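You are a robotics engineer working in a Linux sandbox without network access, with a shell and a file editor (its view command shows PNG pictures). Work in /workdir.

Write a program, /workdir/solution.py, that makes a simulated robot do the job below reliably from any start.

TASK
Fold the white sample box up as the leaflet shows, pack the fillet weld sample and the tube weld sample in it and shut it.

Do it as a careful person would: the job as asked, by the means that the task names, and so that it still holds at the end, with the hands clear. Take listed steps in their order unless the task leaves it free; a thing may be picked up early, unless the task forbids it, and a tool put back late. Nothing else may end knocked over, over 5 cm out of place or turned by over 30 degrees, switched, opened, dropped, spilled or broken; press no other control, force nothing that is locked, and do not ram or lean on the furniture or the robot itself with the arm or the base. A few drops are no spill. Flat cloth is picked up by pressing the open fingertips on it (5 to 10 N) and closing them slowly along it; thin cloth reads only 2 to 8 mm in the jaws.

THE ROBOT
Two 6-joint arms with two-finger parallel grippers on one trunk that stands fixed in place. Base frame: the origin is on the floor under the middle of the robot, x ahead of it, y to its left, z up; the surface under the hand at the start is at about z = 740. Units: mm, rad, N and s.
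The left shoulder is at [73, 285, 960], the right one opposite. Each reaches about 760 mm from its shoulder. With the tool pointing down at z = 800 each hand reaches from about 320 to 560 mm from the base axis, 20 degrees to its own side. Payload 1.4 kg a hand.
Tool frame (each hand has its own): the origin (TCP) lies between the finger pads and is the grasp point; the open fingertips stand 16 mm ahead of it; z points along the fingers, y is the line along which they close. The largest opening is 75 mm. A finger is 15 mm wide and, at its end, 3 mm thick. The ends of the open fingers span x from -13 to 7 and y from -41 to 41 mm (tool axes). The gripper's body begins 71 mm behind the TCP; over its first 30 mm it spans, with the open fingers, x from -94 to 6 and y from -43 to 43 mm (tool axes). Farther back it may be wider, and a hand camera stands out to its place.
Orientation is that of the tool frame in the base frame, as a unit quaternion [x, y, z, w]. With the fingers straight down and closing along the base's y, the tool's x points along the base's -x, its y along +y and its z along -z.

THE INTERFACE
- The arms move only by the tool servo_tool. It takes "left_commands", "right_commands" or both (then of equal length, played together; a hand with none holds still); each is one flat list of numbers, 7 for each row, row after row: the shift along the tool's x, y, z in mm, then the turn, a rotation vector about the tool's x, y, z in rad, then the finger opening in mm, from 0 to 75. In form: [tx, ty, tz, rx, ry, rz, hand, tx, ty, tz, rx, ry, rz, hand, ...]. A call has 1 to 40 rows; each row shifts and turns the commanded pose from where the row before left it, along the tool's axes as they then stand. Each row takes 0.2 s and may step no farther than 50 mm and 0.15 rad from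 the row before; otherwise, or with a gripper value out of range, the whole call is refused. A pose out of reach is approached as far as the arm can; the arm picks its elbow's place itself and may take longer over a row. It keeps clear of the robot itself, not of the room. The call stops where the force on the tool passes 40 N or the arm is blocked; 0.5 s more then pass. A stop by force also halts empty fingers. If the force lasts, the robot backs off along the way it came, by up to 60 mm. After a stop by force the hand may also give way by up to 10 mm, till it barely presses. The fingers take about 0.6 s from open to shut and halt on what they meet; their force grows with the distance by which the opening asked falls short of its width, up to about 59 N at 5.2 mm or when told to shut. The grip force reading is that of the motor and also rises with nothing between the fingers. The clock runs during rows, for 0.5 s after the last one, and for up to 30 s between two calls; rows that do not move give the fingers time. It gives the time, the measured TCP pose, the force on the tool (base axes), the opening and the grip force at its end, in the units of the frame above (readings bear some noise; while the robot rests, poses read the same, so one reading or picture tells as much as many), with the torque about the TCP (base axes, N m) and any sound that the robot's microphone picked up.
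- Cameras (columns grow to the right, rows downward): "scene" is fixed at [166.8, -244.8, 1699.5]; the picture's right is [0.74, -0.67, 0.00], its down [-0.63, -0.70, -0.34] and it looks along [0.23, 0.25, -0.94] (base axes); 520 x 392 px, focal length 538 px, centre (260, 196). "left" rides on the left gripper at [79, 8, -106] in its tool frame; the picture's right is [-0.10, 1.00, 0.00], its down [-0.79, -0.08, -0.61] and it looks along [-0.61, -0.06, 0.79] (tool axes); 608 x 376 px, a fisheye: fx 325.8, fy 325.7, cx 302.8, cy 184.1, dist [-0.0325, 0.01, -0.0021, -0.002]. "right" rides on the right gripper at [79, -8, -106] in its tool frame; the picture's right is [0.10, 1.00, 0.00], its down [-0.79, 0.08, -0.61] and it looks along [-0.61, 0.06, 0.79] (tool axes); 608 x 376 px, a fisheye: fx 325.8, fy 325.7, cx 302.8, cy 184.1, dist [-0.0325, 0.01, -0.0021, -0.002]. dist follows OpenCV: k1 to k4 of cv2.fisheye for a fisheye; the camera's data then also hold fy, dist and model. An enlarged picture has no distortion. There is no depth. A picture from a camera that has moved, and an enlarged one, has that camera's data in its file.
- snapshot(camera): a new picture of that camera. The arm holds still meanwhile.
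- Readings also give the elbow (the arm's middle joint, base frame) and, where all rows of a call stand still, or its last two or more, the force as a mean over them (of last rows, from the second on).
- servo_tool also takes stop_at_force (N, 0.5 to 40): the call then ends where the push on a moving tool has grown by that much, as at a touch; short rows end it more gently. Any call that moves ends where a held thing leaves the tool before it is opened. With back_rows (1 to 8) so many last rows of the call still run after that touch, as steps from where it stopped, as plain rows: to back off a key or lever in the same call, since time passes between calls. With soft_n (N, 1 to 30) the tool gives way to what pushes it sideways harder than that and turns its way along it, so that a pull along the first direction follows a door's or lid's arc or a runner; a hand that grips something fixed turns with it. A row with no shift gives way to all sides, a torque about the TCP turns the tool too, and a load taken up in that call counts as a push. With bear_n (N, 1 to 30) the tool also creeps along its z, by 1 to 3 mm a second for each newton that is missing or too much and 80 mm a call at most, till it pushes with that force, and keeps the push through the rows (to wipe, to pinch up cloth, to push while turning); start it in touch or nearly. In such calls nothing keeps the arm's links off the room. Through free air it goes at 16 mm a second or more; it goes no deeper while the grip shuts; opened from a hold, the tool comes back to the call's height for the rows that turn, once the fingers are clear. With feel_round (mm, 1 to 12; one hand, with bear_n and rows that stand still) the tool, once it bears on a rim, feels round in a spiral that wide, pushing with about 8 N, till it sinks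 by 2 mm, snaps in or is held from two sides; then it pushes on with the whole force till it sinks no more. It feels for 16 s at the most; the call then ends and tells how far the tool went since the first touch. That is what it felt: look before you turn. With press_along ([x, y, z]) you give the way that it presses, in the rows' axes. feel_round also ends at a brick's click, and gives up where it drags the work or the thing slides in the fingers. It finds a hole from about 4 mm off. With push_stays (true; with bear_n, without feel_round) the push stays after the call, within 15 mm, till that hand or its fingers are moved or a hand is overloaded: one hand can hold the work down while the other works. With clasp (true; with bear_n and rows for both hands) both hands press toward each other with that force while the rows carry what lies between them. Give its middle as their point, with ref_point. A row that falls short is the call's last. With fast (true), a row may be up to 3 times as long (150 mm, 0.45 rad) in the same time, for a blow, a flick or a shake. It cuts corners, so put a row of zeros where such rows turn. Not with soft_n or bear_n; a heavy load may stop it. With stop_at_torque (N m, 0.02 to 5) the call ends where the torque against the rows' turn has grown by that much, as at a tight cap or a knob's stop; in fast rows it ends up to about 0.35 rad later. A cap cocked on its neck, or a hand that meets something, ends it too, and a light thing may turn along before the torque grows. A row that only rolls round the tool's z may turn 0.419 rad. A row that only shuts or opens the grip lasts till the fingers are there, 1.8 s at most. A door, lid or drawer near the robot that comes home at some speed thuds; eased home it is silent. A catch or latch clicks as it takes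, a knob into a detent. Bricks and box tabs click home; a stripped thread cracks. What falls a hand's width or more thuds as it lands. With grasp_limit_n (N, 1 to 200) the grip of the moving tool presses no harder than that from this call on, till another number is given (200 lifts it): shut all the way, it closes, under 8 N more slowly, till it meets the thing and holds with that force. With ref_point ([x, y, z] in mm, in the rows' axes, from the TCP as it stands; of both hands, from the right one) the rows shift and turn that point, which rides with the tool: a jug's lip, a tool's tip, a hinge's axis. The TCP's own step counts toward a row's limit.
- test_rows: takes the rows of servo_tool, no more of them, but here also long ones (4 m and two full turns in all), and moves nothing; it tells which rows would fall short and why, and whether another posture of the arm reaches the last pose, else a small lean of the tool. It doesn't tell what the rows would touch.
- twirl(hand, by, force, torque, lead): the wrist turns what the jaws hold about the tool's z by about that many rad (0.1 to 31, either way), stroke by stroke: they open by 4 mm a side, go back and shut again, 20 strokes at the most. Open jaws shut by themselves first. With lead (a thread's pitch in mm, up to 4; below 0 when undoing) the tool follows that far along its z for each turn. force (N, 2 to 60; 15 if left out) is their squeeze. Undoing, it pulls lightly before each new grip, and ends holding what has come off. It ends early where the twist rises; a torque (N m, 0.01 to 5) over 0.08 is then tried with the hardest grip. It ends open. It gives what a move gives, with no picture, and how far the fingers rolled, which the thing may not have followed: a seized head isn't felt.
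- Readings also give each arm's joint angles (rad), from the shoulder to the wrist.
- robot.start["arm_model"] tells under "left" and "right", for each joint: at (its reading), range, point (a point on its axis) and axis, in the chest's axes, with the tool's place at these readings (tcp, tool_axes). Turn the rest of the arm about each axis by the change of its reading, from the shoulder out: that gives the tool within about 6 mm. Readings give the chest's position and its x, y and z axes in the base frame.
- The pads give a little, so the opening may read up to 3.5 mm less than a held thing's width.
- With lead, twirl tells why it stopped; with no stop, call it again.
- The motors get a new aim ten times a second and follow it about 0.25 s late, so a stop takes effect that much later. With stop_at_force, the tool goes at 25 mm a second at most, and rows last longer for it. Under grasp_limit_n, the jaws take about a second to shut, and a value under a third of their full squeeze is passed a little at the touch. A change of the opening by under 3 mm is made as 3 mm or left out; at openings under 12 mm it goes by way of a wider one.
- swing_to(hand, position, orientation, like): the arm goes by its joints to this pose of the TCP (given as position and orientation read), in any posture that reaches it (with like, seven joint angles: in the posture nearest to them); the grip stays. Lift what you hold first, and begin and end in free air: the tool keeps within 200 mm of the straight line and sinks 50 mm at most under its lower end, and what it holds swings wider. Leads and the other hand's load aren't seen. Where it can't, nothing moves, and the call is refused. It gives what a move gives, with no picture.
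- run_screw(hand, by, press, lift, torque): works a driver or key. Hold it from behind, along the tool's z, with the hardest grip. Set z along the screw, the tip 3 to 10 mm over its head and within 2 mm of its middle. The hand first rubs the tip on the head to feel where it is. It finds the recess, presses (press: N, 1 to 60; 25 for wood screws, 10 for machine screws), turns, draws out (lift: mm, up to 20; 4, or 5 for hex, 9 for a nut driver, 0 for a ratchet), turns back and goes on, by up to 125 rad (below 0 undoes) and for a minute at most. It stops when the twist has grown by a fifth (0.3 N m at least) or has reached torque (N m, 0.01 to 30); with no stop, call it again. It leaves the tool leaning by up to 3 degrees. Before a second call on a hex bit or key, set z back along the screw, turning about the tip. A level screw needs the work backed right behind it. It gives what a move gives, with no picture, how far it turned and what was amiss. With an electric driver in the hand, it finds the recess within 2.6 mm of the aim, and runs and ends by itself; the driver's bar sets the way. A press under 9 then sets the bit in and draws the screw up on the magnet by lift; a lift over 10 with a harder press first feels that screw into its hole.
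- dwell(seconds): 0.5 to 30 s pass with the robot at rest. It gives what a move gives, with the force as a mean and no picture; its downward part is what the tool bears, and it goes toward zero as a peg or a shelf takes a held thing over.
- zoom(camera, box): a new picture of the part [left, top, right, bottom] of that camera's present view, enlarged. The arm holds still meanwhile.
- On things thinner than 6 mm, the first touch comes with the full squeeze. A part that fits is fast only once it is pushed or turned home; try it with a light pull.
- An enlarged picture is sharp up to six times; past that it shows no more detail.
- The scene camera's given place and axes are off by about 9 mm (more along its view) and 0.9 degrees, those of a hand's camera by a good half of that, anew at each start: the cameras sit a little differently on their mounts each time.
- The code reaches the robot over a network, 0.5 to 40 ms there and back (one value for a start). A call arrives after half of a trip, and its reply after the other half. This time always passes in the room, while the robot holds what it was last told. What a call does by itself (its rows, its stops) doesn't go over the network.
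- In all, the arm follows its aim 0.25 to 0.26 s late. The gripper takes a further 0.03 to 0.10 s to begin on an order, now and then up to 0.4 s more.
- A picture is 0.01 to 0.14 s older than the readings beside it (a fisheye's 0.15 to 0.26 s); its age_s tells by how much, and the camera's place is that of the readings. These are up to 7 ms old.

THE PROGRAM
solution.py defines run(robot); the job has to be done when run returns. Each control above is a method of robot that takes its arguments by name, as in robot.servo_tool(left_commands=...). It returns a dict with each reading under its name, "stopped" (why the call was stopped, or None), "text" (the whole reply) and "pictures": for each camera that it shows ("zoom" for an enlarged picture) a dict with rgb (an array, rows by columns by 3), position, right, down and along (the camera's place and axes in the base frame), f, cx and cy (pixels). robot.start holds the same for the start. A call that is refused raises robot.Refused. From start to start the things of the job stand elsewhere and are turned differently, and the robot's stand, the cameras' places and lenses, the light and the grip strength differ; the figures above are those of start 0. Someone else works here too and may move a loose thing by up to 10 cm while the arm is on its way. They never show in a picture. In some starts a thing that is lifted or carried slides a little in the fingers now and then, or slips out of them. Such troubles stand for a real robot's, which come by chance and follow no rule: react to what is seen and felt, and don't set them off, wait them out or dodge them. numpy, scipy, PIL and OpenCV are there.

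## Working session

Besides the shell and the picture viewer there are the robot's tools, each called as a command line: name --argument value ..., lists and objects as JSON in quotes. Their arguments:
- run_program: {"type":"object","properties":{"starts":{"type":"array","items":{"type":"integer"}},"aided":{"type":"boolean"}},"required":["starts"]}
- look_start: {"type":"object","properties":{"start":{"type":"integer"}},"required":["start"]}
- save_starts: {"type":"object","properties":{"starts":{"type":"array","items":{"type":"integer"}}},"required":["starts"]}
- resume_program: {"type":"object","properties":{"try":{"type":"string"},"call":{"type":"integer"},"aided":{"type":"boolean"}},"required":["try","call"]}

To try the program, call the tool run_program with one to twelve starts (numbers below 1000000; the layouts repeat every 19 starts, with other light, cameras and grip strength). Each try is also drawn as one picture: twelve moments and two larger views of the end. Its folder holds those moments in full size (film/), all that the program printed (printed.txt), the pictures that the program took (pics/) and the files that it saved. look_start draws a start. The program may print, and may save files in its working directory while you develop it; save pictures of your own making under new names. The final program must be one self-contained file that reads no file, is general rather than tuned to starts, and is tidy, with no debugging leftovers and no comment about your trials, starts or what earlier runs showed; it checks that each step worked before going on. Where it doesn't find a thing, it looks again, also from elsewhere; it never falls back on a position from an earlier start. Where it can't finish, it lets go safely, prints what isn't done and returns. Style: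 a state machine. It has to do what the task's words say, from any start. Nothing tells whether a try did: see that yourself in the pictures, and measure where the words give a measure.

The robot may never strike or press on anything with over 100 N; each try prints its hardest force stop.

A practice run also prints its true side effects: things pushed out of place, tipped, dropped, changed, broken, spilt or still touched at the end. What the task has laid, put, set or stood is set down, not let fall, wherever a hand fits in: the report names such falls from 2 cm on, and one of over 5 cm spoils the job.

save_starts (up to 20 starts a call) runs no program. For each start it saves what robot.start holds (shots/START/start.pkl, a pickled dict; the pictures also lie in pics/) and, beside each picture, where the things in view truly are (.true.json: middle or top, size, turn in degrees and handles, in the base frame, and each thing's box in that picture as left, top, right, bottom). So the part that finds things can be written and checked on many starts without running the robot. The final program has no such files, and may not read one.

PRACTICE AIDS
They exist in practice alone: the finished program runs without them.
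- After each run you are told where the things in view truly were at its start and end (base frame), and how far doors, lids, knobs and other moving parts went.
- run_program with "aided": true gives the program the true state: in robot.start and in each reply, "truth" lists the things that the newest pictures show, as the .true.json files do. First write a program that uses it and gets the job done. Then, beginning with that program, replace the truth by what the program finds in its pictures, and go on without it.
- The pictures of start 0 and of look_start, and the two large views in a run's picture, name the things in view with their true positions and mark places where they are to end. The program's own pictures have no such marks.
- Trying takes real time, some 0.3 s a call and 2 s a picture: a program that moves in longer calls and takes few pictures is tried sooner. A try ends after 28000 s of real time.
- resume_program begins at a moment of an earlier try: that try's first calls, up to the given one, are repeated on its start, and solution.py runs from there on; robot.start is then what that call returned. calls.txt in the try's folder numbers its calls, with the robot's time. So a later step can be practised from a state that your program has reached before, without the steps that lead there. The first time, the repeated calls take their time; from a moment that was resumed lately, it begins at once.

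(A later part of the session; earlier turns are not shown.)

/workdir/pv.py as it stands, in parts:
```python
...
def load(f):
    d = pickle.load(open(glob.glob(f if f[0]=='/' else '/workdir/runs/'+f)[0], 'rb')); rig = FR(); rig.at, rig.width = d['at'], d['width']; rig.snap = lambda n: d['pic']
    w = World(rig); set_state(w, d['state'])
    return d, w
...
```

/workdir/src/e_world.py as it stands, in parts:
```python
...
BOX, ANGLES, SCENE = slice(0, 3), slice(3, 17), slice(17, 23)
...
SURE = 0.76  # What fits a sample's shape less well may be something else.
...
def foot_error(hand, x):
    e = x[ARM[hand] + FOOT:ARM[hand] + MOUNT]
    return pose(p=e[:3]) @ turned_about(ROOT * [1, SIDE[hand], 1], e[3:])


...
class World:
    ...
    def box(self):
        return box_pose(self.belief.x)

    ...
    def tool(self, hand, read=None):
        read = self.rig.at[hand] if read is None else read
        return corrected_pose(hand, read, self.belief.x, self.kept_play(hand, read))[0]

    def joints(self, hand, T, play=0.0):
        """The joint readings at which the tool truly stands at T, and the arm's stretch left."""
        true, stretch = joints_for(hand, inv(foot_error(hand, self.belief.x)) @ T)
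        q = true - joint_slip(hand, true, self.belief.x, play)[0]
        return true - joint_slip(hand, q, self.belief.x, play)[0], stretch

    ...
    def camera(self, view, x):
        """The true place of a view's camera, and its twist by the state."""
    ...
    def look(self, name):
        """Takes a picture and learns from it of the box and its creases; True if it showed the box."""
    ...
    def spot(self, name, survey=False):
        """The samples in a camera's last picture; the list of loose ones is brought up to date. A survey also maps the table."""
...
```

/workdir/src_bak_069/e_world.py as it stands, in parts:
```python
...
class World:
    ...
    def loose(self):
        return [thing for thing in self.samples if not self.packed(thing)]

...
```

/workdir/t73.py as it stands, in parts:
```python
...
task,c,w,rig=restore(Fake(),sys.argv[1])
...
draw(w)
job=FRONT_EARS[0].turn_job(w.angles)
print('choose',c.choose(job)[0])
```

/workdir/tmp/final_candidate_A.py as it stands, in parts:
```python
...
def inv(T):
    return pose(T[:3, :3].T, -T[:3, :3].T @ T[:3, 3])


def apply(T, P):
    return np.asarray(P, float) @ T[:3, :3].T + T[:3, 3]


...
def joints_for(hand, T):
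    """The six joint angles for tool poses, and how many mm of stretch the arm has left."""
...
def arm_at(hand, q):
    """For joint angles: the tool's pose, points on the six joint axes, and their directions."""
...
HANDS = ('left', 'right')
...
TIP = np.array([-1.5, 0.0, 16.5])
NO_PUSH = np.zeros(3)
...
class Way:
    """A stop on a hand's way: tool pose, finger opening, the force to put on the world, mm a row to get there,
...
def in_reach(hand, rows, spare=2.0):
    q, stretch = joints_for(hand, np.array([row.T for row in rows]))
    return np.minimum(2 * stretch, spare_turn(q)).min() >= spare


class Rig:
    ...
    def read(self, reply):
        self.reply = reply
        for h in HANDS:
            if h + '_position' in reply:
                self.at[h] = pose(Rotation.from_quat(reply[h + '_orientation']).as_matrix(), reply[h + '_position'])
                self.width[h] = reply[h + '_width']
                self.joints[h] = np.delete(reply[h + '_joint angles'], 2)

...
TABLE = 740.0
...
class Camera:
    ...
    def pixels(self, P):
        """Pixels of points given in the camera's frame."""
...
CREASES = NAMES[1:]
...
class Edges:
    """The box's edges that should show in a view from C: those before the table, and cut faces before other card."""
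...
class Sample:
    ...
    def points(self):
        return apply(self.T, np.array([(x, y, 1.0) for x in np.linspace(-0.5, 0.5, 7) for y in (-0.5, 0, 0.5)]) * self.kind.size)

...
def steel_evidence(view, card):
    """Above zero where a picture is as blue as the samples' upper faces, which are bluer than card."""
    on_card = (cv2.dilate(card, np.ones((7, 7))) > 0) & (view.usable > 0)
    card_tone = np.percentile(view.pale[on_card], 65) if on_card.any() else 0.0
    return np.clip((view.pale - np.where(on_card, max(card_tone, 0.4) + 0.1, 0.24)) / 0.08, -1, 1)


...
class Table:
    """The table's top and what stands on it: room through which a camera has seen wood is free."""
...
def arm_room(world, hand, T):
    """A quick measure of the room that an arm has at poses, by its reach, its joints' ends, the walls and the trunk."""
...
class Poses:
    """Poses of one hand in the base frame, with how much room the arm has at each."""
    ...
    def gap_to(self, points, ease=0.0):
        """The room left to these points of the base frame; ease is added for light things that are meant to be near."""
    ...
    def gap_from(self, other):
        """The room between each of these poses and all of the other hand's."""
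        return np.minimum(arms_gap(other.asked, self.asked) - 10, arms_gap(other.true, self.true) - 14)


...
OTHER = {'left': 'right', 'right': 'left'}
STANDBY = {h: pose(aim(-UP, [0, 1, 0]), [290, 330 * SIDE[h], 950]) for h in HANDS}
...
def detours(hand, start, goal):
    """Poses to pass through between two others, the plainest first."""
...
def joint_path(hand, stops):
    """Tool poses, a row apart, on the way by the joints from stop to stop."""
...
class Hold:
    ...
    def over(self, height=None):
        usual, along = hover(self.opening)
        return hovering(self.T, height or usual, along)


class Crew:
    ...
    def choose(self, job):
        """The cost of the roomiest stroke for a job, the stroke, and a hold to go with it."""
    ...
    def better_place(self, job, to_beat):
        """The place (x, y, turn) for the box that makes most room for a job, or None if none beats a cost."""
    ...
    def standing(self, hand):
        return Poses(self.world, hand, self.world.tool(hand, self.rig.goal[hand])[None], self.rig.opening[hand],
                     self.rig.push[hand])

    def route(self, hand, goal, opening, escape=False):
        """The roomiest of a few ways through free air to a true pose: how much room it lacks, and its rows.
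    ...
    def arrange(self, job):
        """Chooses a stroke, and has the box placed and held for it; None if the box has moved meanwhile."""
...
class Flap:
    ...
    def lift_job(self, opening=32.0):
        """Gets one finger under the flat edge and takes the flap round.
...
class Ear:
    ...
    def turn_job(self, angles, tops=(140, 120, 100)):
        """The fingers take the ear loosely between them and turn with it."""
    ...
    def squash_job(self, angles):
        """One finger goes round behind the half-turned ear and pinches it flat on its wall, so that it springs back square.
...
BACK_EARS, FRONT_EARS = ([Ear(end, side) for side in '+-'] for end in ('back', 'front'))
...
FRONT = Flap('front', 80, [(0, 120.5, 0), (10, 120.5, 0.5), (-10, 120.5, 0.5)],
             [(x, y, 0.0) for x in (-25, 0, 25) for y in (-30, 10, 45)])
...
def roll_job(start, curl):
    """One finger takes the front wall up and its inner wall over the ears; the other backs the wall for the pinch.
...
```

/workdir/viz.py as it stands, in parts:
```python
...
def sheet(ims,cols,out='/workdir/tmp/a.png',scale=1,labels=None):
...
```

View /workdir/tmp/a.png

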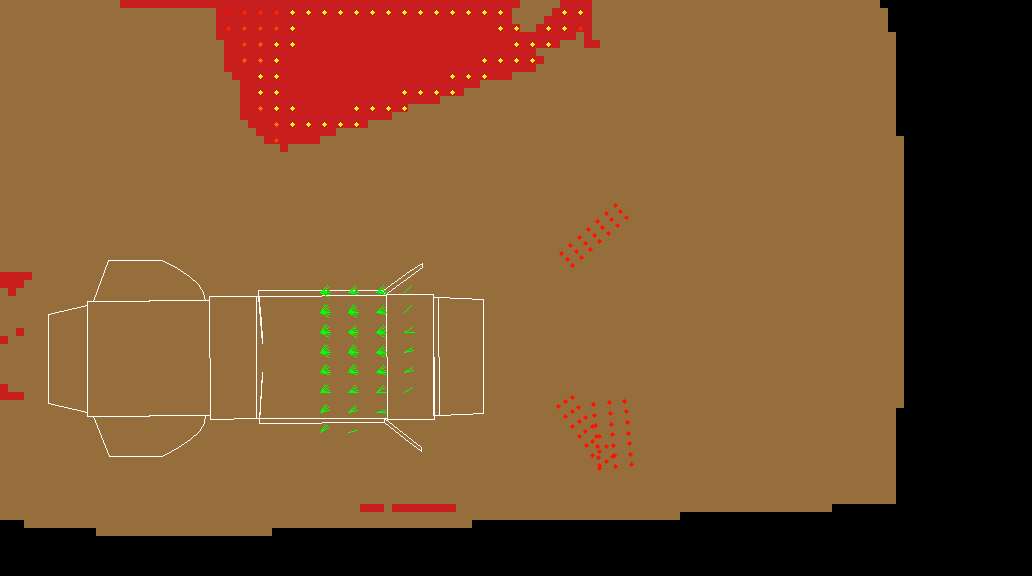

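```bash
cd /workdir && sed -n 105,160p src/e_world.py; sed -n '/def spot/,/^    def [a-z_]*(self/p' src/e_world.py; head -40 runs/150_start103/log.txt | cut -c1-200; cat pv.py
```

```text
    @property
    def box(self):
        return box_pose(self.belief.x)

    @property
    def angles(self):
        return dict(zip(CREASES, self.belief.x[ANGLES]))

    @property
    def unclear(self):
        return [crease for crease in CREASES if self.doubt(crease) > 2.5]

    @property
    def clutter(self):
        return np.vstack([self.table.obstacles] + [thing.points() for thing in self.loose])

    def in_box(self, thing):
        return np.abs(apply(inv(self.box), thing.T[:3, 3])[:2]).max() < 77

    def counted(self, thing):
        """Whether a sample that was seen is one of those that count as packed."""
        return any(old.moved(self.box).distance(thing) < 32 or (old.kind is thing.kind and self.in_box(thing))
                   for old in self.packed)

    def doubt(self, crease):
        return math.sqrt(self.belief.P.diagonal()[3 + CREASES.index(crease)])

    def expect(self, crease, value, sigma):
        self.belief.loosen(3 + CREASES.index(crease), sigma, value)
        self.unproven[crease] = 3 * (sigma >= 2)

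    def bent(self, crease, sigma):
        self.expect(crease, None, sigma)

    def nudged(self, mm, degrees):
        self.belief.nudge(mm, degrees)

    def slide_cost(self, places):
        """The cost of sliding the box to these places; infinite where it would meet a thing or leave the table."""
        home, frames = self.belief.x[BOX], panel_poses(self.angles)
        outline = np.vstack([apply(frames[NAMES[k]], [*p, 0.0]) for k, p in zip(EDGE_PANEL[::4], EDGE_PLACE[::4])])
        way = home + np.linspace(0, 1, 6)[:, None, None] * (places - home)
        turned = (outline[:, 0] + 1j * outline[:, 1]) * np.exp(1j * way[..., 2:])
        points = way[..., None, :2] + np.stack([turned.real, turned.imag], -1)
        gap = np.minimum(self.table.gap(points).min(-1), self.table.gap(points[..., outline[:, 2] < 30, :], self.loose).min(-1))
        gap = np.minimum(gap, np.where(outline[:, 2] > 25, points[..., 0] - PLATFORM[1, 0] + 14, np.inf).min(-1))
        depth = self.table.depth(way)
        free = (gap.min(0) >= np.minimum(gap[0], 14)) & (depth.min(0) >= np.minimum(depth[0], 75))
        return np.where(free, np.maximum(34 - gap[1:].min(0), 0) ** 2 / 50 + np.maximum(120 - depth[-1], 0) ** 2 / 200, np.inf)

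    def kept_play(self, hand, read):
        step = inv(self.last_look[hand]) @ read
        return 0.8 * math.exp(-np.linalg.norm(step[:3, 3]) / 150 - np.linalg.norm(rotvec(step[:3, :3])) / 0.6)

    def tool(self, hand, read=None):
        read = self.rig.at[hand] if read is None else read
    def spot(self, name, survey=False):
        """The samples in a camera's last picture; the list of loose ones is brought up to date. A survey also maps the table."""
        view = self.views[name]
        C = self.camera(view, self.belief.x)[0]
        card = Edges(view, C, self.belief.x[:17]).card
        steel = steel_evidence(view, card)
        found = spot_samples(view, C, card, steel)
        loose = [new for new in found if not self.counted(new)]
        for old in self.loose:
            uv = view.cam.pixels(apply(inv(C), old.points()))
            gone = sample(view.usable * view.wood, uv).min() > 0.99
            same = [new for new in found if old.distance(new) < 40]
            if not gone and all(survey and new.score < old.score - 0.05 for new in same):
                loose = [new for new in loose if new not in same] + [old]
            for new in same:
                new.score = max(new.score, old.score)
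        loose.sort(key=lambda thing: -thing.score)
        self.loose = [thing for k, thing in enumerate(loose) if thing.score > SURE or k < len(KINDS) - len(self.packed)]
        if survey:
            self.table.carve(view, C, card, [thing for thing in loose if thing.score > SURE])
        return found

    def see_fingertips(self, hand, cam):
STATE 0 t0 cpu0 survey
  look 5 s FAIL err [ -25 -114   10] 
  look 8 l 0.92/243 err [11 11  3] 
  look   spot  fil/fil [23  7] 4 tub/tub [16 22] 4 | loose 2
  look 11 l 0.94/250 err [2 7 1] 
  look   spot  fil/fil [6 7] 0 | loose 2
  look 14 l 0.95/146 err [2 8 1] 
  look   spot  tub/tub [ 3 13] 2 | loose 2
  look 17 l 0.90/199 err [2 6 1] 
  look 18 s 0.98/54 err [2 8 1] 
  look   spot  fil/fil [10 -3] 6 | loose 2
  look 23 r 0.93/131 err [-2  0  0] 
  look   spot  fil/fil [-2  3] 0 | loose 2
  look 26 r 0.94/179 err [-5 -3  0] 
  look   spot  tub/tub [-11  -4] 2 fil/fil [-6  0] -1 | loose 2
  look 29 r 0.93/81 err [-5 -3  0] 
  look   spot  tub/tub [-11  -5] 0 tub/tub [236   0] 60 | loose 2
  look 32 r 0.90/219 err [-6 -4  0] 
  look 33 s 0.98/45 err [-6 -3  0] 
STATE 35 t32 cpu3 fold_side side+
 TROUBLE 35 no room to work on the side+
STATE 35 t32 cpu3 fold_side side-
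 DRAG [409.2 130.5 -10.3]
  look 38 l 0.88/164 err [-5 -3  0] 
  look 44 l 0.86/167 err [-6 -2 -1] 
  -> box=425,141,742,-11,0
  look 49 r 0.88/201 err [-5  0  0] 
  look 54 l 0.90/114 err [-3  0 -1] 
 job 55 l z[  2   0 -10] x[-2 10  0] hold [ 35 -60] z[-3  5 -8] 
   touch 3.1 off [-9  0  1]
   crept [ 0 -2  2]
   under: [ 0 -1  1] S-=11 box=425,140,742,-11,0 | rise 7 [-2 -1 -1] S-=82 box=425,140,741,-11,0 
   top [-1 -1  0] presses 2 S-=161 be-=-77 fe-=-77
  look 77 l 0.95/134 err [-3  0 -1] be-? 
  look 80 l 0.90/226 err [-3  0 -1] 
  look   spot  fil/fil [-4  1] -1 tub/fil [ 0 34] 28 | loose 3
  = S-=90 be-=-39 fe-=-39 | est S-=89 be-=-39 fe-=-39
STATE 80 t104 cpu12 fold_side side+
 SHUNT [375. 210.   0.]
  look 88 l 0.88/189 err [-3  0 -1] 
from viz import *
import time
class FR: pass
def set_state(w, d):
    d = copy.deepcopy(d); w.belief.__dict__.update(d.pop('belief')); w.table.__dict__.update(d.pop('table', {}))
    for k in ('loose', 'packed'): d[k] = [Sample(KINDS[i], *T) for i, *T in d[k]]
    w.__dict__.update(d)
def load(f):
    d = pickle.load(open(glob.glob(f if f[0]=='/' else '/workdir/runs/'+f)[0], 'rb')); rig = FR(); rig.at, rig.width = d['at'], d['width']; rig.snap = lambda n: d['pic']
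    w = World(rig); set_state(w, d['state'])
    return d, w
def overlay(w, v, x, s=1):
    e = Edges(v, w.camera(v, x)[0], x[:17]); h = e.hits(1.5) / e.weight
    im = cv2.resize(np.clip(v.cam.rgb * (190 / np.percentile(v.cam.rgb, 97)), 0, 255).astype(np.uint8), None, fx=s, fy=s)
    for p, k in zip(e.uv, h): cv2.circle(im, tuple(int(u) for u in (p + .5) * s), 1, (0, 255, 0) if k > 0.5 else (255, 0, 0), -1)
    return im
def show(files, cols=3, s=1, scale=1):
    ims = []
    for f in files:
        d, w = load(f); w.look(d['cam']); ims.append(overlay(w, w.views[d['cam']], w.belief.x, s))
    sheet(ims, cols, scale=scale, labels=[f.split('/')[-1][:5] for f in files])
```

```bash
cd /workdir && cat > t74.py <<'E'
from pv import *
d,w=load('150_start103/d080_left.pkl'); w.look('left'); w.table=Table()
found=w.spot('left')
print([(s.kind.name,s.T[:2,3].round(),round(s.score,2)) for s in found], SURE)
v=w.views['left']; C=w.camera(v,w.belief.x)[0]; card=Edges(v,C,w.belief.x[:17]).card; steel=steel_evidence(v,card)
im=np.clip(v.cam.rgb*(190/np.percentile(v.cam.rgb,97)),0,255).astype(np.uint8)
ev=np.repeat(((steel*v.usable+1)*127).astype(np.uint8)[...,None],3,-1)
for s in found:
    for p in v.cam.pixels(apply(inv(C),s.points())): cv2.circle(ev,tuple(int(u) for u in p),1,(255,0,0),-1)
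sheet([im,ev],2)
E
python3 t74.py
```

```text
[('fillet weld sample', array([ 322., -120.]), 0.91), ('tube weld sample', array([326., -87.]), 0.91)] 0.76
```

View /workdir/tmp/a.png

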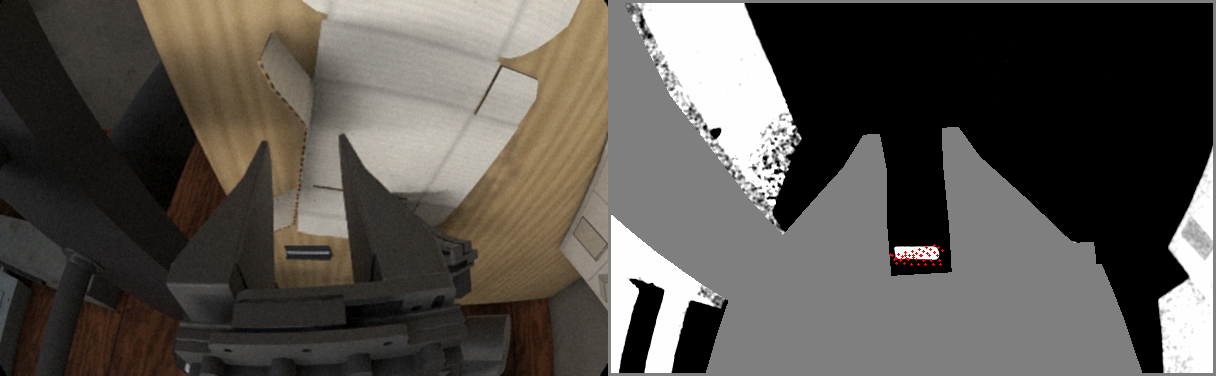

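```bash
cd /workdir && ls runs/150_start103/ck_* | tr '\n' ' '; python3 - <<'E'
s=open('t73.py').read()
i=s.index('job=FRONT')
open('off.py','w').write(s[:i])
E
cat > t75.py <<'E'
exec(open('off.py').read())
import traceback,time
job=FRONT_EARS[0].turn_job(w.angles)
cost,stroke,hold=c.choose(job); print('choose',cost, stroke and stroke.hand, hold and (hold.hand,apply(hold.T,TIP)))
t=time.time(); p=c.better_place(job,cost); print('better',None if p is None else p*[1,1,57.3],time.time()-t)
if hold:
    print('route to hold',c.route(hold.hand,w.box@hold.over(),hold.opening)[0])
for h in HANDS: print(h,'withdraw',c.route(h,STANDBY[h],rig.opening[h])[0], c.route(h,STANDBY[h],rig.opening[h],True)[0])
c.follow=lambda *a: (_ for _ in ()).throw(Exception('would move'))
try: c.arrange(job)
except Exception: traceback.print_exc()
E
python3 t75.py 150_start103/236 2>&1 | tail -30
```

```text
runs/150_start103/ck_0.pkl runs/150_start103/ck_135.pkl runs/150_start103/ck_162.pkl runs/150_start103/ck_174.pkl runs/150_start103/ck_201.pkl runs/150_start103/ck_213.pkl runs/150_start103/ck_236.pkl runs/150_start103/ck_35.pkl runs/150_start103/ck_80.pkl runs/150_start103/ck_end.pkl Traceback (most recent call last):
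  File "/workdir/t75.py", line 10, in <module>
    try: c.arrange(job)
         ~~~~~~~~~^^^^^
  File "<string>", line 1888, in arrange
  File "<string>", line 1819, in take_hold
  File "<string>", line 1805, in approach
  File "<string>", line 1734, in travel
NoWay: no free way for the right hand
box [466.8 264.  -37.5] {'side+': 83, 'side-': 85, 'back ear+': 94, 'back ear-': 94, 'front ear+': -36, 'front ear-': -39}
loose [('fillet weld sample', array([ 322., -120.])), ('tube weld sample', array([326., -87.])), ('tube weld sample', array([571., -97.]))]
walls (array([[ 0. , -0.2, -1. , -0. ],
       [ 1. ,  1. ,  0. , -1. ]]), array([-474.6, -602.6, -870. , -650. ]))
tools {'left': array([290.5, 330. , 950.1]), 'right': array([ 289.7, -332.6,  951.1])}
choose 20.121814057864384 left ('right', array([ -30., -170.,    4.]))
better None 1.7532644271850586
route to hold inf
left withdraw 0.0 0.0
right withdraw 0.0 0.0
```

```bash
cd /workdir && cat > t76.py <<'E'
exec(open('off.py').read())
job=FRONT_EARS[0].turn_job(w.angles)
cost,stroke,hold=c.choose(job)
hand=hold.hand; goal=w.box@hold.over(); opening=0.0
print(goal.round(2))
start, other = w.tool(hand, rig.goal[hand]), c.standing(OTHER[hand])
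card, foot = c.card(), foot_error(hand, w.belief.x)
print('arm_room hover', arm_room(w,hand,goal[None]), 'joints', w.joints(hand,goal[None]), joints_for(hand, inv(foot)@goal))
for k,via in enumerate(itertools.islice(detours(hand,start,goal),12)):
    stops, stretch = joints_for(hand, inv(foot) @ np.array([start] + via + [goal]))
    if stretch[1:].min() < 0: print(k,'stretch',stretch); continue
    path = foot @ joint_path(hand, stops)
    poses = Poses(w, hand, path, np.maximum(opening, rig.opening[hand] * (np.arange(len(path)) < 5)), NO_PUSH)
    parts=[poses.room, poses.gap_to(card), poses.gap_to(w.clutter), poses.gap_from(other) + 6, poses.true[:, :, 2].min(1) - TABLE]
    rows = [Way(T, opening) for T in arm_at(hand, poses.q)[0]]
    print(k,[('%.0f@%d/%d'%(p.min(),p.argmin(),len(p))) for p in parts], in_reach(hand,rows))
E
python3 t76.py 150_start103/236 2>&1 | tail -24
```

```text
box [466.8 264.  -37.5] {'side+': 83, 'side-': 85, 'back ear+': 94, 'back ear-': 94, 'front ear+': -36, 'front ear-': -39}
loose [('fillet weld sample', array([ 322., -120.])), ('tube weld sample', array([326., -87.])), ('tube weld sample', array([571., -97.]))]
walls (array([[ 0. , -0.2, -1. , -0. ],
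       [ 1. ,  1. ,  0. , -1. ]]), array([-474.6, -602.6, -870. , -650. ]))
tools {'left': array([290.5, 330. , 950.1]), 'right': array([ 289.7, -332.6,  951.1])}
[[  0.4  -0.9   0.3 335. ]
 [ -0.9  -0.4  -0.  146.6]
 [  0.1  -0.3  -0.9 829.9]
 [  0.    0.    0.    1. ]]
arm_room hover [5.3] joints (array([[ 1.2,  1.3,  0.4,  1.3,  1.9, -0.8]]), array([2.])) (array([ 1.2,  1.3,  0.4,  1.3,  1.9, -0.8]), np.float64(2.000996330509224))
0 ['5@18/19', '65@18/19', '92@14/19', '-13@18/19', '84@18/19'] True
1 ['5@20/21', '65@20/21', '107@15/21', '-13@20/21', '84@20/21'] True
2 ['5@21/22', '65@21/22', '144@18/22', '-13@21/22', '84@21/22'] True
3 ['5@24/25', '65@24/25', '151@21/25', '-13@24/25', '84@24/25'] True
4 ['5@21/22', '65@21/22', '107@16/22', '-13@21/22', '84@21/22'] True
5 ['5@22/23', '65@22/23', '144@19/23', '-13@22/23', '84@22/23'] True
6 ['5@26/27', '65@26/27', '151@23/27', '-13@26/27', '84@26/27'] True
7 ['5@20/21', '65@20/21', '100@12/21', '-13@20/21', '84@20/21'] True
8 ['5@30/31', '65@30/31', '93@26/31', '-13@30/31', '84@30/31'] True
9 ['5@21/22', '65@21/22', '112@17/22', '-13@21/22', '84@21/22'] True
10 ['5@28/29', '65@28/29', '88@18/29', '-13@28/29', '84@28/29'] True
11 ['5@25/26', '65@25/26', '44@17/26', '-13@25/26', '84@25/26'] True
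```

```bash
cd /workdir && cat > t77.py <<'E'
exec(open('off.py').read())
import time
c.hold=None
def best(job,label):
    home=w.belief.x[BOX].copy(); t=time.time()
    cost=c.choose(job)[0]; p=c.better_place(job,cost); c2=cost
    if p is not None:
        w.belief.x[BOX]=p; c2=c.choose(job)[0]
    print('  %-14s here %.0f  -> %s %.0f (%.0fs)'%(label,cost,None if p is None else (p*[1,1,57.3]).round(),c2,time.time()-t),flush=True)
    w.belief.x[BOX]=home
def seta(**k):
    for n,v in k.items(): w.belief.x[3+CREASES.index(n.replace('_',' ').replace('P','+').replace('M','-'))]=v
x0=w.belief.x.copy(); loose=list(w.loose)
for name,L in (('ghost',loose),('real',[loose[0],loose[2]]),('none',[])):
    w.belief.x[:]=x0; w.loose=L; print(name)
    best(FRONT_EARS[0].turn_job(w.angles),'turn fe+'); seta(front_earP=60)
    best(FRONT_EARS[0].squash_job(w.angles),'squash fe+'); seta(front_earP=93)
    best(FRONT_EARS[1].turn_job(w.angles),'turn fe-'); seta(front_earM=60)
    best(FRONT_EARS[1].squash_job(w.angles),'squash fe-'); seta(front_earM=93)
    best(FRONT.lift_job(),'lift front'); seta(front=40)
    best(roll_job(40,0),'roll')
E
python3 t77.py 150_start103/213 2>&1 | tail -24; cat src/i_pack.py
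```

```text
walls (array([[ 0. , -0.2, -1. , -0. ],
       [ 1. ,  1. ,  0. , -1. ]]), array([-474.6, -602.6, -870. , -650. ]))
tools {'left': array([339.6, 349.4, 841.1]), 'right': array([384.4,  68.7, 752.7])}
ghost
  turn fe+       here inf  -> [425. 245. -30.] 34 (3s)
  squash fe+     here 15  -> None 15 (4s)
  turn fe-       here 17  -> None 17 (7s)
  squash fe-     here 10  -> None 10 (1s)
  lift front     here 7  -> None 7 (1s)
  roll           here inf  -> [400. 140. -30.] 21 (6s)
real
  turn fe+       here inf  -> [375. 140. -15.] 12 (3s)
  squash fe+     here 15  -> None 15 (6s)
  turn fe-       here 17  -> None 17 (9s)
  squash fe-     here 10  -> None 10 (1s)
  lift front     here 7  -> None 7 (1s)
  roll           here inf  -> [400. 105. -30.] 20 (7s)
none
  turn fe+       here inf  -> [400. 105. -15.] 13 (14s)
  squash fe+     here 15  -> None 15 (7s)
  turn fe-       here 17  -> None 17 (12s)
  squash fe-     here 10  -> None 10 (1s)
  lift front     here 7  -> None 7 (1s)
  roll           here inf  -> [375. 105. -15.] 21 (6s)


# ---- Packing the samples.

# Places (x, y, turn) in the box; the first two go together, and so do the last two.
BERTHS = [(0, -32, 0), (0, 40, 0), (-34, 8, 90), (34, 8, 90)]
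STOWAGE = np.array([(-64, -62, 0), (64, 76, 60)])
CARRY_HEIGHT, SIGHT_HEIGHT, PICK_OPENING = 95.0, 85.0, 50.0


def grip(kind, finger, slant, lean=0.0, skew=0.0):
    """The tool's pose in a sample's frame, with the fingers' lowest corner just clear of what is under them."""
    R = about(UP, skew) @ about(LENGTHWISE, lean) @ about(CROSSWISE, slant) @ aim(-UP, finger * CROSSWISE)
    T = finger_at(np.zeros(3), R)
    ends = np.vstack([(FINGER_END + [0, kind.thickness / 2 + 6, 0]) * [1, s, 1] for s in (1, -1)])
    return pose(p=(kind.clearance - apply(T, ends)[:, 2].min()) * UP) @ T


def about_end(kind, tilt, lean):
    """A sample tipped along and across its length, resting on its lowest edge."""
    rise = kind.size[:2] / 2 @ np.abs(np.sin(np.radians([tilt, lean])))
    return pose(about(CROSSWISE, tilt) @ about(LENGTHWISE, lean), rise * UP)


class Carry:
    """A way to pack a sample: the hand, its grip in the sample's frame, its pose in the box frame and the sample's berth."""

    def __init__(self, hand, pick, place, berth):
        self.hand, self.pick, self.place, self.berth = hand, pick, place, berth


def plan_carry(crew, thing):
    """The easiest way to take a sample to a free berth; None if there is none."""
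    world, card, kind = crew.world, crew.card(), thing.kind
    others = [other.moved(world.box) for other in world.packed] + [other for other in world.loose if other is not thing]
    others = np.vstack([world.table.obstacles] + [other.points() for other in others])
    berths = [Sample(kind, on_table(x, y, turn + flip, CARD)) for x, y, turn in BERTHS for flip in (0, 180)]
    berths = [b for b in berths
              if np.linalg.norm(b.moved(world.box).points()[:, None, :2] - others[:, :2], axis=-1).min(initial=99) > 14]
    grips = list(itertools.product((1, -1), range(-40, 41, 10)))
    turns = list(itertools.product((0, 12, -12, 24, -24), (0, 14, -14, 28, -28)))
    picks = np.array([[grip(kind, *one, *turn) for turn in turns] for one in grips])
    pick_cost = np.array([[(slant / 20) ** 2 + (lean / 8) ** 2 + (skew / 10) ** 2 for lean, skew in turns] for _, slant in grips])
    ends = list(itertools.product(berths, (0, 10, -10), (0, 10, -10)))
    sets = np.array([[berth.T @ about_end(kind, tilt, lean) @ grip(kind, *one) for berth, tilt, lean in ends] for one in grips])
    set_cost = np.array([(tilt / 5) ** 2 + (lean / 5) ** 2 for _, tilt, lean in ends])

    def room(hand, T, opening, height):
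        flat, waiting = T.reshape(-1, 4, 4), Poses(world, OTHER[hand], STANDBY[OTHER[hand]][None], 75.0, NO_PUSH)
        stops = [Poses(world, hand, hovering(flat, h), wide, NO_PUSH)
                 for h, wide in ((0, kind.thickness), (0, opening), (height, opening))]
        gaps = [np.minimum.reduce([p.room, p.gap_to(card, 6), p.gap_to(others, 8), p.gap_from(waiting)]) for p in stops]
        return np.minimum.reduce(gaps).reshape(T.shape[:2])

    best = (np.inf, None)
    for hand in HANDS if berths else ():
        taking = pick_cost + tightness(room(hand, thing.T @ picks, PICK_OPENING, SIGHT_HEIGHT))
        if np.isfinite(taking).any():
            setting = set_cost + tightness(room(hand, world.box @ sets, kind.thickness + 14, CARRY_HEIGHT))
            total = taking.min(1) + setting.min(1)
            g = total.argmin()
            if total[g] < best[0]:
                k = setting[g].argmin()
                best = (total[g], Carry(hand, picks[g, taking[g].argmin()], sets[g, k], ends[k][0].T))
    return best[1]


def packing_place(crew, thing):
    """A place to which the box can be slid and at which a hand can pack a sample; None if there is none."""
    world, home = crew.world, crew.world.belief.x[BOX].copy()
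    cost = world.slide_cost(PLACES) + (remoteness(PLACES, home) + remoteness(PLACES, [*BETWEEN_ARMS, 0])) / 40
    tried = np.array([home])
    for place in PLACES[np.argsort(cost)[:np.isfinite(cost).sum()]]:
        if len(tried) < 12 and remoteness(tried, place).min() > 60:
            tried, world.belief.x[BOX] = np.vstack([tried, place]), place
            plan, world.belief.x[BOX] = plan_carry(crew, thing), home
            if plan:
                return place
    return None


def sight(crew, hand, thing):
    """The sample as a hand's camera now finds it, turned the same way round; None if it is nowhere near."""
    for _ in crew.looks(hand, thing.T[:3, 3]):
        found = [new for new in crew.world.spot(hand) if new.distance(thing) < 130 and new.score > 0.7]
        if found:
            new = min(found, key=thing.distance)
            new.T = new.T @ on_table(0, 0, 180 * (new.T[:3, 0] @ thing.T[:3, 0] < 0))
            return new
    return None


def seek(crew, hand, place):
    """Looks round a place till a sample shows that is still to be packed."""
    for _ in crew.looks(hand, place):
        if any(new in crew.world.loose and new.score > 0.7 for new in crew.world.spot(hand)):
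            return


def crowding(thing):
    """The shift that takes a sample, given in the box frame, out of the way of the lid's wings and flap."""
    points = thing.points()
    return np.maximum(STOWAGE[0] - points.min(0), 0) + np.minimum(STOWAGE[1] - points.max(0), 0)


def slide_job(thing):
    """Shut fingertips press on a sample in the box and drag it away from the walls."""
    strokes, top, shift = [], apply(thing.T, thing.kind.size * UP), crowding(thing)
    shift, ahead = shift + 10 * np.sign(shift), unit(shift)
    for hand, (R, cost) in itertools.product(HANDS, zip(HOLD_TURNS[HOLD_COSTS < 3], HOLD_COSTS)):
        def way(place, down=0.0, along=0.0, pace=5.0):
            return Way(finger_at(place, R), 0.0, along * ahead - down * UP, pace)

        ways = [way(top + 70 * UP), way(top + 8 * UP, pace=14), way(top, 7), way(top, 7, 3), way(top + shift, 7, 4),
                way(top + shift, 7, 4)]
        strokes.append(Stroke(hand, cost, ways + [way(top + shift), way(top + shift + 70 * UP, pace=14)]))
    return Job(strokes, pressing([(x, y, 0.0) for x in (-35, 0, 35) for y in (130, 180)]), ['back'])


def carry(crew, thing, plan):
    """Grips a sample and sets it down in the box; True if it was still held when it got there."""
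    world, rig, hand, wide, T = crew.world, crew.rig, plan.hand, PICK_OPENING, thing.T @ plan.pick

    def go(*ways, **options):
        return rig.move(hand, *[Way(world.reading_for(hand, w.T), w.opening, w.push, w.pace) for w in ways], **options)

    def holding():
        return 1.0 < rig.width[hand] < 42

    def set_down(T):
        go(Way(hovering(T, 10), 0.0, UP, 14), Way(T, 0.0, -2 * UP, 3), rest=2)
        held, loose = holding(), rig.width[hand] + 15
        go(Way(T, loose, pace=4))
        go(Way(T, loose), Way(hovering(T, CARRY_HEIGHT), loose, pace=14))
        return held

    go(Way(hovering(T, 22), wide, pace=16))
    rig.settle(hand)
    for T in (T, hovering(T, 4)):  # A wide grip is one on the fillet weld's thin plate instead of its web.
        rig.move(hand, Way(rig.goal[hand], wide, pace=8))
        go(Way(T, wide, pace=6))
        go(Way(T, 0.0, pace=6), rest=4)
        if rig.width[hand] < 32:
            break
    if not holding():
        go(Way(T, wide, pace=8), Way(hovering(T, SIGHT_HEIGHT), wide, pace=16))
        return False
    go(Way(hovering(T, 10), 0.0, UP, 6), Way(hovering(T, SIGHT_HEIGHT), 0.0, UP, 16))
    if not holding():
        return False
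    with contextlib.suppress(Trouble):
        for _ in range(3):
            if crew.approach(hand, hovering(plan.place, CARRY_HEIGHT), 0.0):
                return holding() and set_down(world.box @ plan.place)
    if holding():
        crew.travel(hand, hovering(T, SIGHT_HEIGHT), 0.0)
        set_down(T)
    return False
```

```bash
cd /workdir && nproc; grep -c 'margin' runs/13[56]_start*/log.txt runs/148_start*/log.txt | tr '\n' ' ' | sed 's#runs/##g; s#/log.txt##g'; echo; cat > t78.py <<'E'
import pickle,glob,numpy as np
for d in sorted(glob.glob('runs/13[56]_start*')+glob.glob('runs/148_start*')):
    first={}; out=[]
    states=[(int(l.split()[1]),l.split()[4]) for l in open(d+'/log.txt') if l.startswith('STATE')]
    pk=min([n for n,s in states if s=='pack'],default=9999)
    for f in sorted(glob.glob(d+'/d*.pkl')):
        n=int(f.split('/')[-1][1:4]); t=pickle.load(open(f,'rb'))['truth']
        for k,v in t.items():
            if 'weld sample' in k and 'centre' in v:
                c=np.array(v['centre'][:2])
                if k in first and 8<np.linalg.norm(c-first[k])<115 and v['centre'][2]<756 and (n<pk or k not in first.get('m',())): out.append('%s %s->%s at %d (pack %d)'%(k[:4],first[k],c,n,pk))
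                first[k]=c
    if out: print(d,out[:3])
E
python3 t78.py
```

```text
2
135_start72:0 135_start73:1 135_start74:0 135_start75:0 135_start76:0 135_start77:0 135_start78:1 135_start79:0 135_start80:0 135_start81:0 136_start82:0 136_start83:0 136_start84:0 136_start85:0 136_start86:0 136_start87:0 136_start88:0 136_start89:1 136_start90:0 136_start91:0 148_start100:0 148_start101:1 148_start92:0 148_start93:0 148_start94:0 148_start95:0 148_start96:1 148_start97:0 148_start98:1 148_start99:0 
runs/135_start72 ['fill [363.  94.]->[361.  86.] at 598 (pack 576)', 'tube [366. 150.]->[376. 154.] at 618 (pack 576)', 'fill [ 370. -128.]->[ 397. -202.] at 675 (pack 576)']
runs/135_start73 ['tube [373. 135.]->[384. 138.] at 405 (pack 353)', 'fill [ 358. -127.]->[ 385. -140.] at 457 (pack 353)', 'tube [351. -62.]->[377. -75.] at 457 (pack 353)']
runs/135_start74 ['fill [ 578. -155.]->[530. -94.] at 380 (pack 363)', 'fill [367.  -6.]->[309. -90.] at 445 (pack 363)', 'tube [433. -24.]->[378. -92.] at 445 (pack 363)']
runs/135_start75 ['tube [423.  48.]->[431.  55.] at 465 (pack 416)', 'fill [330. -91.]->[ 373. -166.] at 524 (pack 416)', 'tube [398. -90.]->[ 441. -163.] at 524 (pack 416)']
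runs/135_start76 ['fill [ 385. -198.]->[ 446. -136.] at 509 (pack 382)', 'tube [ 351. -140.]->[429. -71.] at 509 (pack 382)']
runs/135_start77 ['fill [ 452. -250.]->[ 398. -184.] at 463 (pack 426)', 'fill [366. 101.]->[375. 126.] at 483 (pack 426)', 'fill [ 353. -108.]->[ 380. -125.] at 540 (pack 426)']
runs/135_start78 ['fill [386.  -4.]->[399.  -6.] at 389 (pack 367)', 'tube [402.  54.]->[406.  63.] at 414 (pack 367)', 'fill [ 356. -128.]->[ 398. -156.] at 473 (pack 367)']
runs/135_start79 ['fill [370. 104.]->[400.  84.] at 459 (pack 440)', 'tube [408. 136.]->[426. 143.] at 481 (pack 440)', 'fill [ 386. -162.]->[ 414. -179.] at 539 (pack 440)']
runs/135_start80 ['fill [332. 113.]->[345. 108.] at 431 (pack 401)', 'tube [347. 167.]->[361. 173.] at 453 (pack 401)', 'fill [ 336. -183.]->[ 351. -162.] at 538 (pack 401)']
runs/135_start81 ['fill [368. 112.]->[381. 102.] at 395 (pack 370)', 'tube [392. 162.]->[405. 163.] at 415 (pack 370)', 'fill [ 369. -134.]->[ 397. -206.] at 475 (pack 370)']
runs/136_start82 ['fill [452. -70.]->[ 482. -170.] at 487 (pack 421)', 'fill [ 482. -170.]->[ 448. -182.] at 529 (pack 421)', 'tube [ 431. -195.]->[ 390. -179.] at 529 (pack 421)']
runs/136_start83 ['tube [371.  72.]->[388.  67.] at 527 (pack 462)']
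runs/136_start84 ['fill [330. 177.]->[330. 193.] at 424 (pack 402)', 'tube [582. -92.]->[657. -56.] at 445 (pack 402)', 'tube [386. 155.]->[399. 171.] at 463 (pack 402)']
runs/136_start85 ['fill [ 332. -168.]->[ 391. -185.] at 689 (pack 594)', 'tube [ 332. -101.]->[ 389. -117.] at 689 (pack 594)']
runs/136_start86 ['tube [337. 123.]->[334. 114.] at 433 (pack 410)', 'fill [333. 190.]->[344. 186.] at 453 (pack 410)', 'fill [356. -50.]->[406. -65.] at 502 (pack 410)']
runs/136_start87 ['fill [ 343. -134.]->[ 370. -152.] at 478 (pack 378)', 'tube [349. -72.]->[376. -89.] at 478 (pack 378)']
runs/136_start88 ['fill [ 352. -125.]->[ 371. -140.] at 500 (pack 355)', 'tube [ 415. -116.]->[ 435. -130.] at 500 (pack 355)']
runs/136_start89 ['tube [398. 159.]->[401. 169.] at 489 (pack 434)', 'fill [ 366. -134.]->[ 391. -166.] at 541 (pack 434)', 'tube [369. -63.]->[393. -95.] at 541 (pack 434)']
runs/136_start90 ['tube [330. 105.]->[318. 115.] at 474 (pack 432)', 'fill [ 420. -153.]->[ 465. -178.] at 524 (pack 432)', 'tube [ 477. -119.]->[ 529. -160.] at 524 (pack 432)']
runs/136_start91 ['tube [370. 134.]->[380. 139.] at 464 (pack 423)', 'fill [ 371. -124.]->[ 434. -138.] at 513 (pack 423)', 'tube [368. -54.]->[420. -69.] at 513 (pack 423)']
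runs/148_start100 ['fill [337.  70.]->[348.  67.] at 393 (pack 373)', 'fill [ 370. -165.]->[ 396. -180.] at 471 (pack 373)', 'tube [369. -95.]->[ 394. -109.] at 471 (pack 373)']
runs/148_start101 ['tube [467. -75.]->[475. -79.] at 512 (pack 468)', 'fill [ 437. -208.]->[ 447. -204.] at 646 (pack 468)', 'tube [ 490. -161.]->[ 506. -166.] at 646 (pack 468)']
runs/148_start92 ['fill [363. 108.]->[373.  99.] at 552 (pack 532)', 'tube [374. 167.]->[395. 166.] at 579 (pack 532)', 'fill [ 353. -131.]->[ 380. -167.] at 636 (pack 532)']
runs/148_start93 ['fill [352. -27.]->[359. -33.] at 397 (pack 374)', 'fill [359. -33.]->[ 345. -127.] at 442 (pack 374)', 'tube [386.  30.]->[343. -59.] at 442 (pack 374)']
runs/148_start94 ['fill [330. -84.]->[ 368. -150.] at 537 (pack 438)', 'tube [394. -87.]->[ 432. -153.] at 537 (pack 438)']
runs/148_start95 ['fill [ 337. -176.]->[ 410. -103.] at 503 (pack 408)', 'tube [ 392. -142.]->[473. -84.] at 503 (pack 408)']
runs/148_start96 ['fill [ 348. -137.]->[ 409. -177.] at 505 (pack 408)', 'tube [347. -70.]->[ 407. -110.] at 505 (pack 408)']
runs/148_start97 ['fill [366.  -6.]->[381. -10.] at 405 (pack 385)', 'fill [ 425. -174.]->[ 421. -182.] at 483 (pack 385)', 'tube [ 412. -104.]->[ 426. -112.] at 483 (pack 385)']
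runs/148_start98 ['fill [369. 102.]->[401.  80.] at 473 (pack 453)', 'tube [411. 137.]->[422. 137.] at 496 (pack 453)', 'fill [ 391. -132.]->[ 441. -171.] at 545 (pack 453)']
runs/148_start99 ['tube [361. 160.]->[374. 162.] at 433 (pack 383)', 'fill [ 336. -171.]->[ 365. -184.] at 490 (pack 383)', 'tube [ 337. -104.]->[ 366. -118.] at 490 (pack 383)']
```

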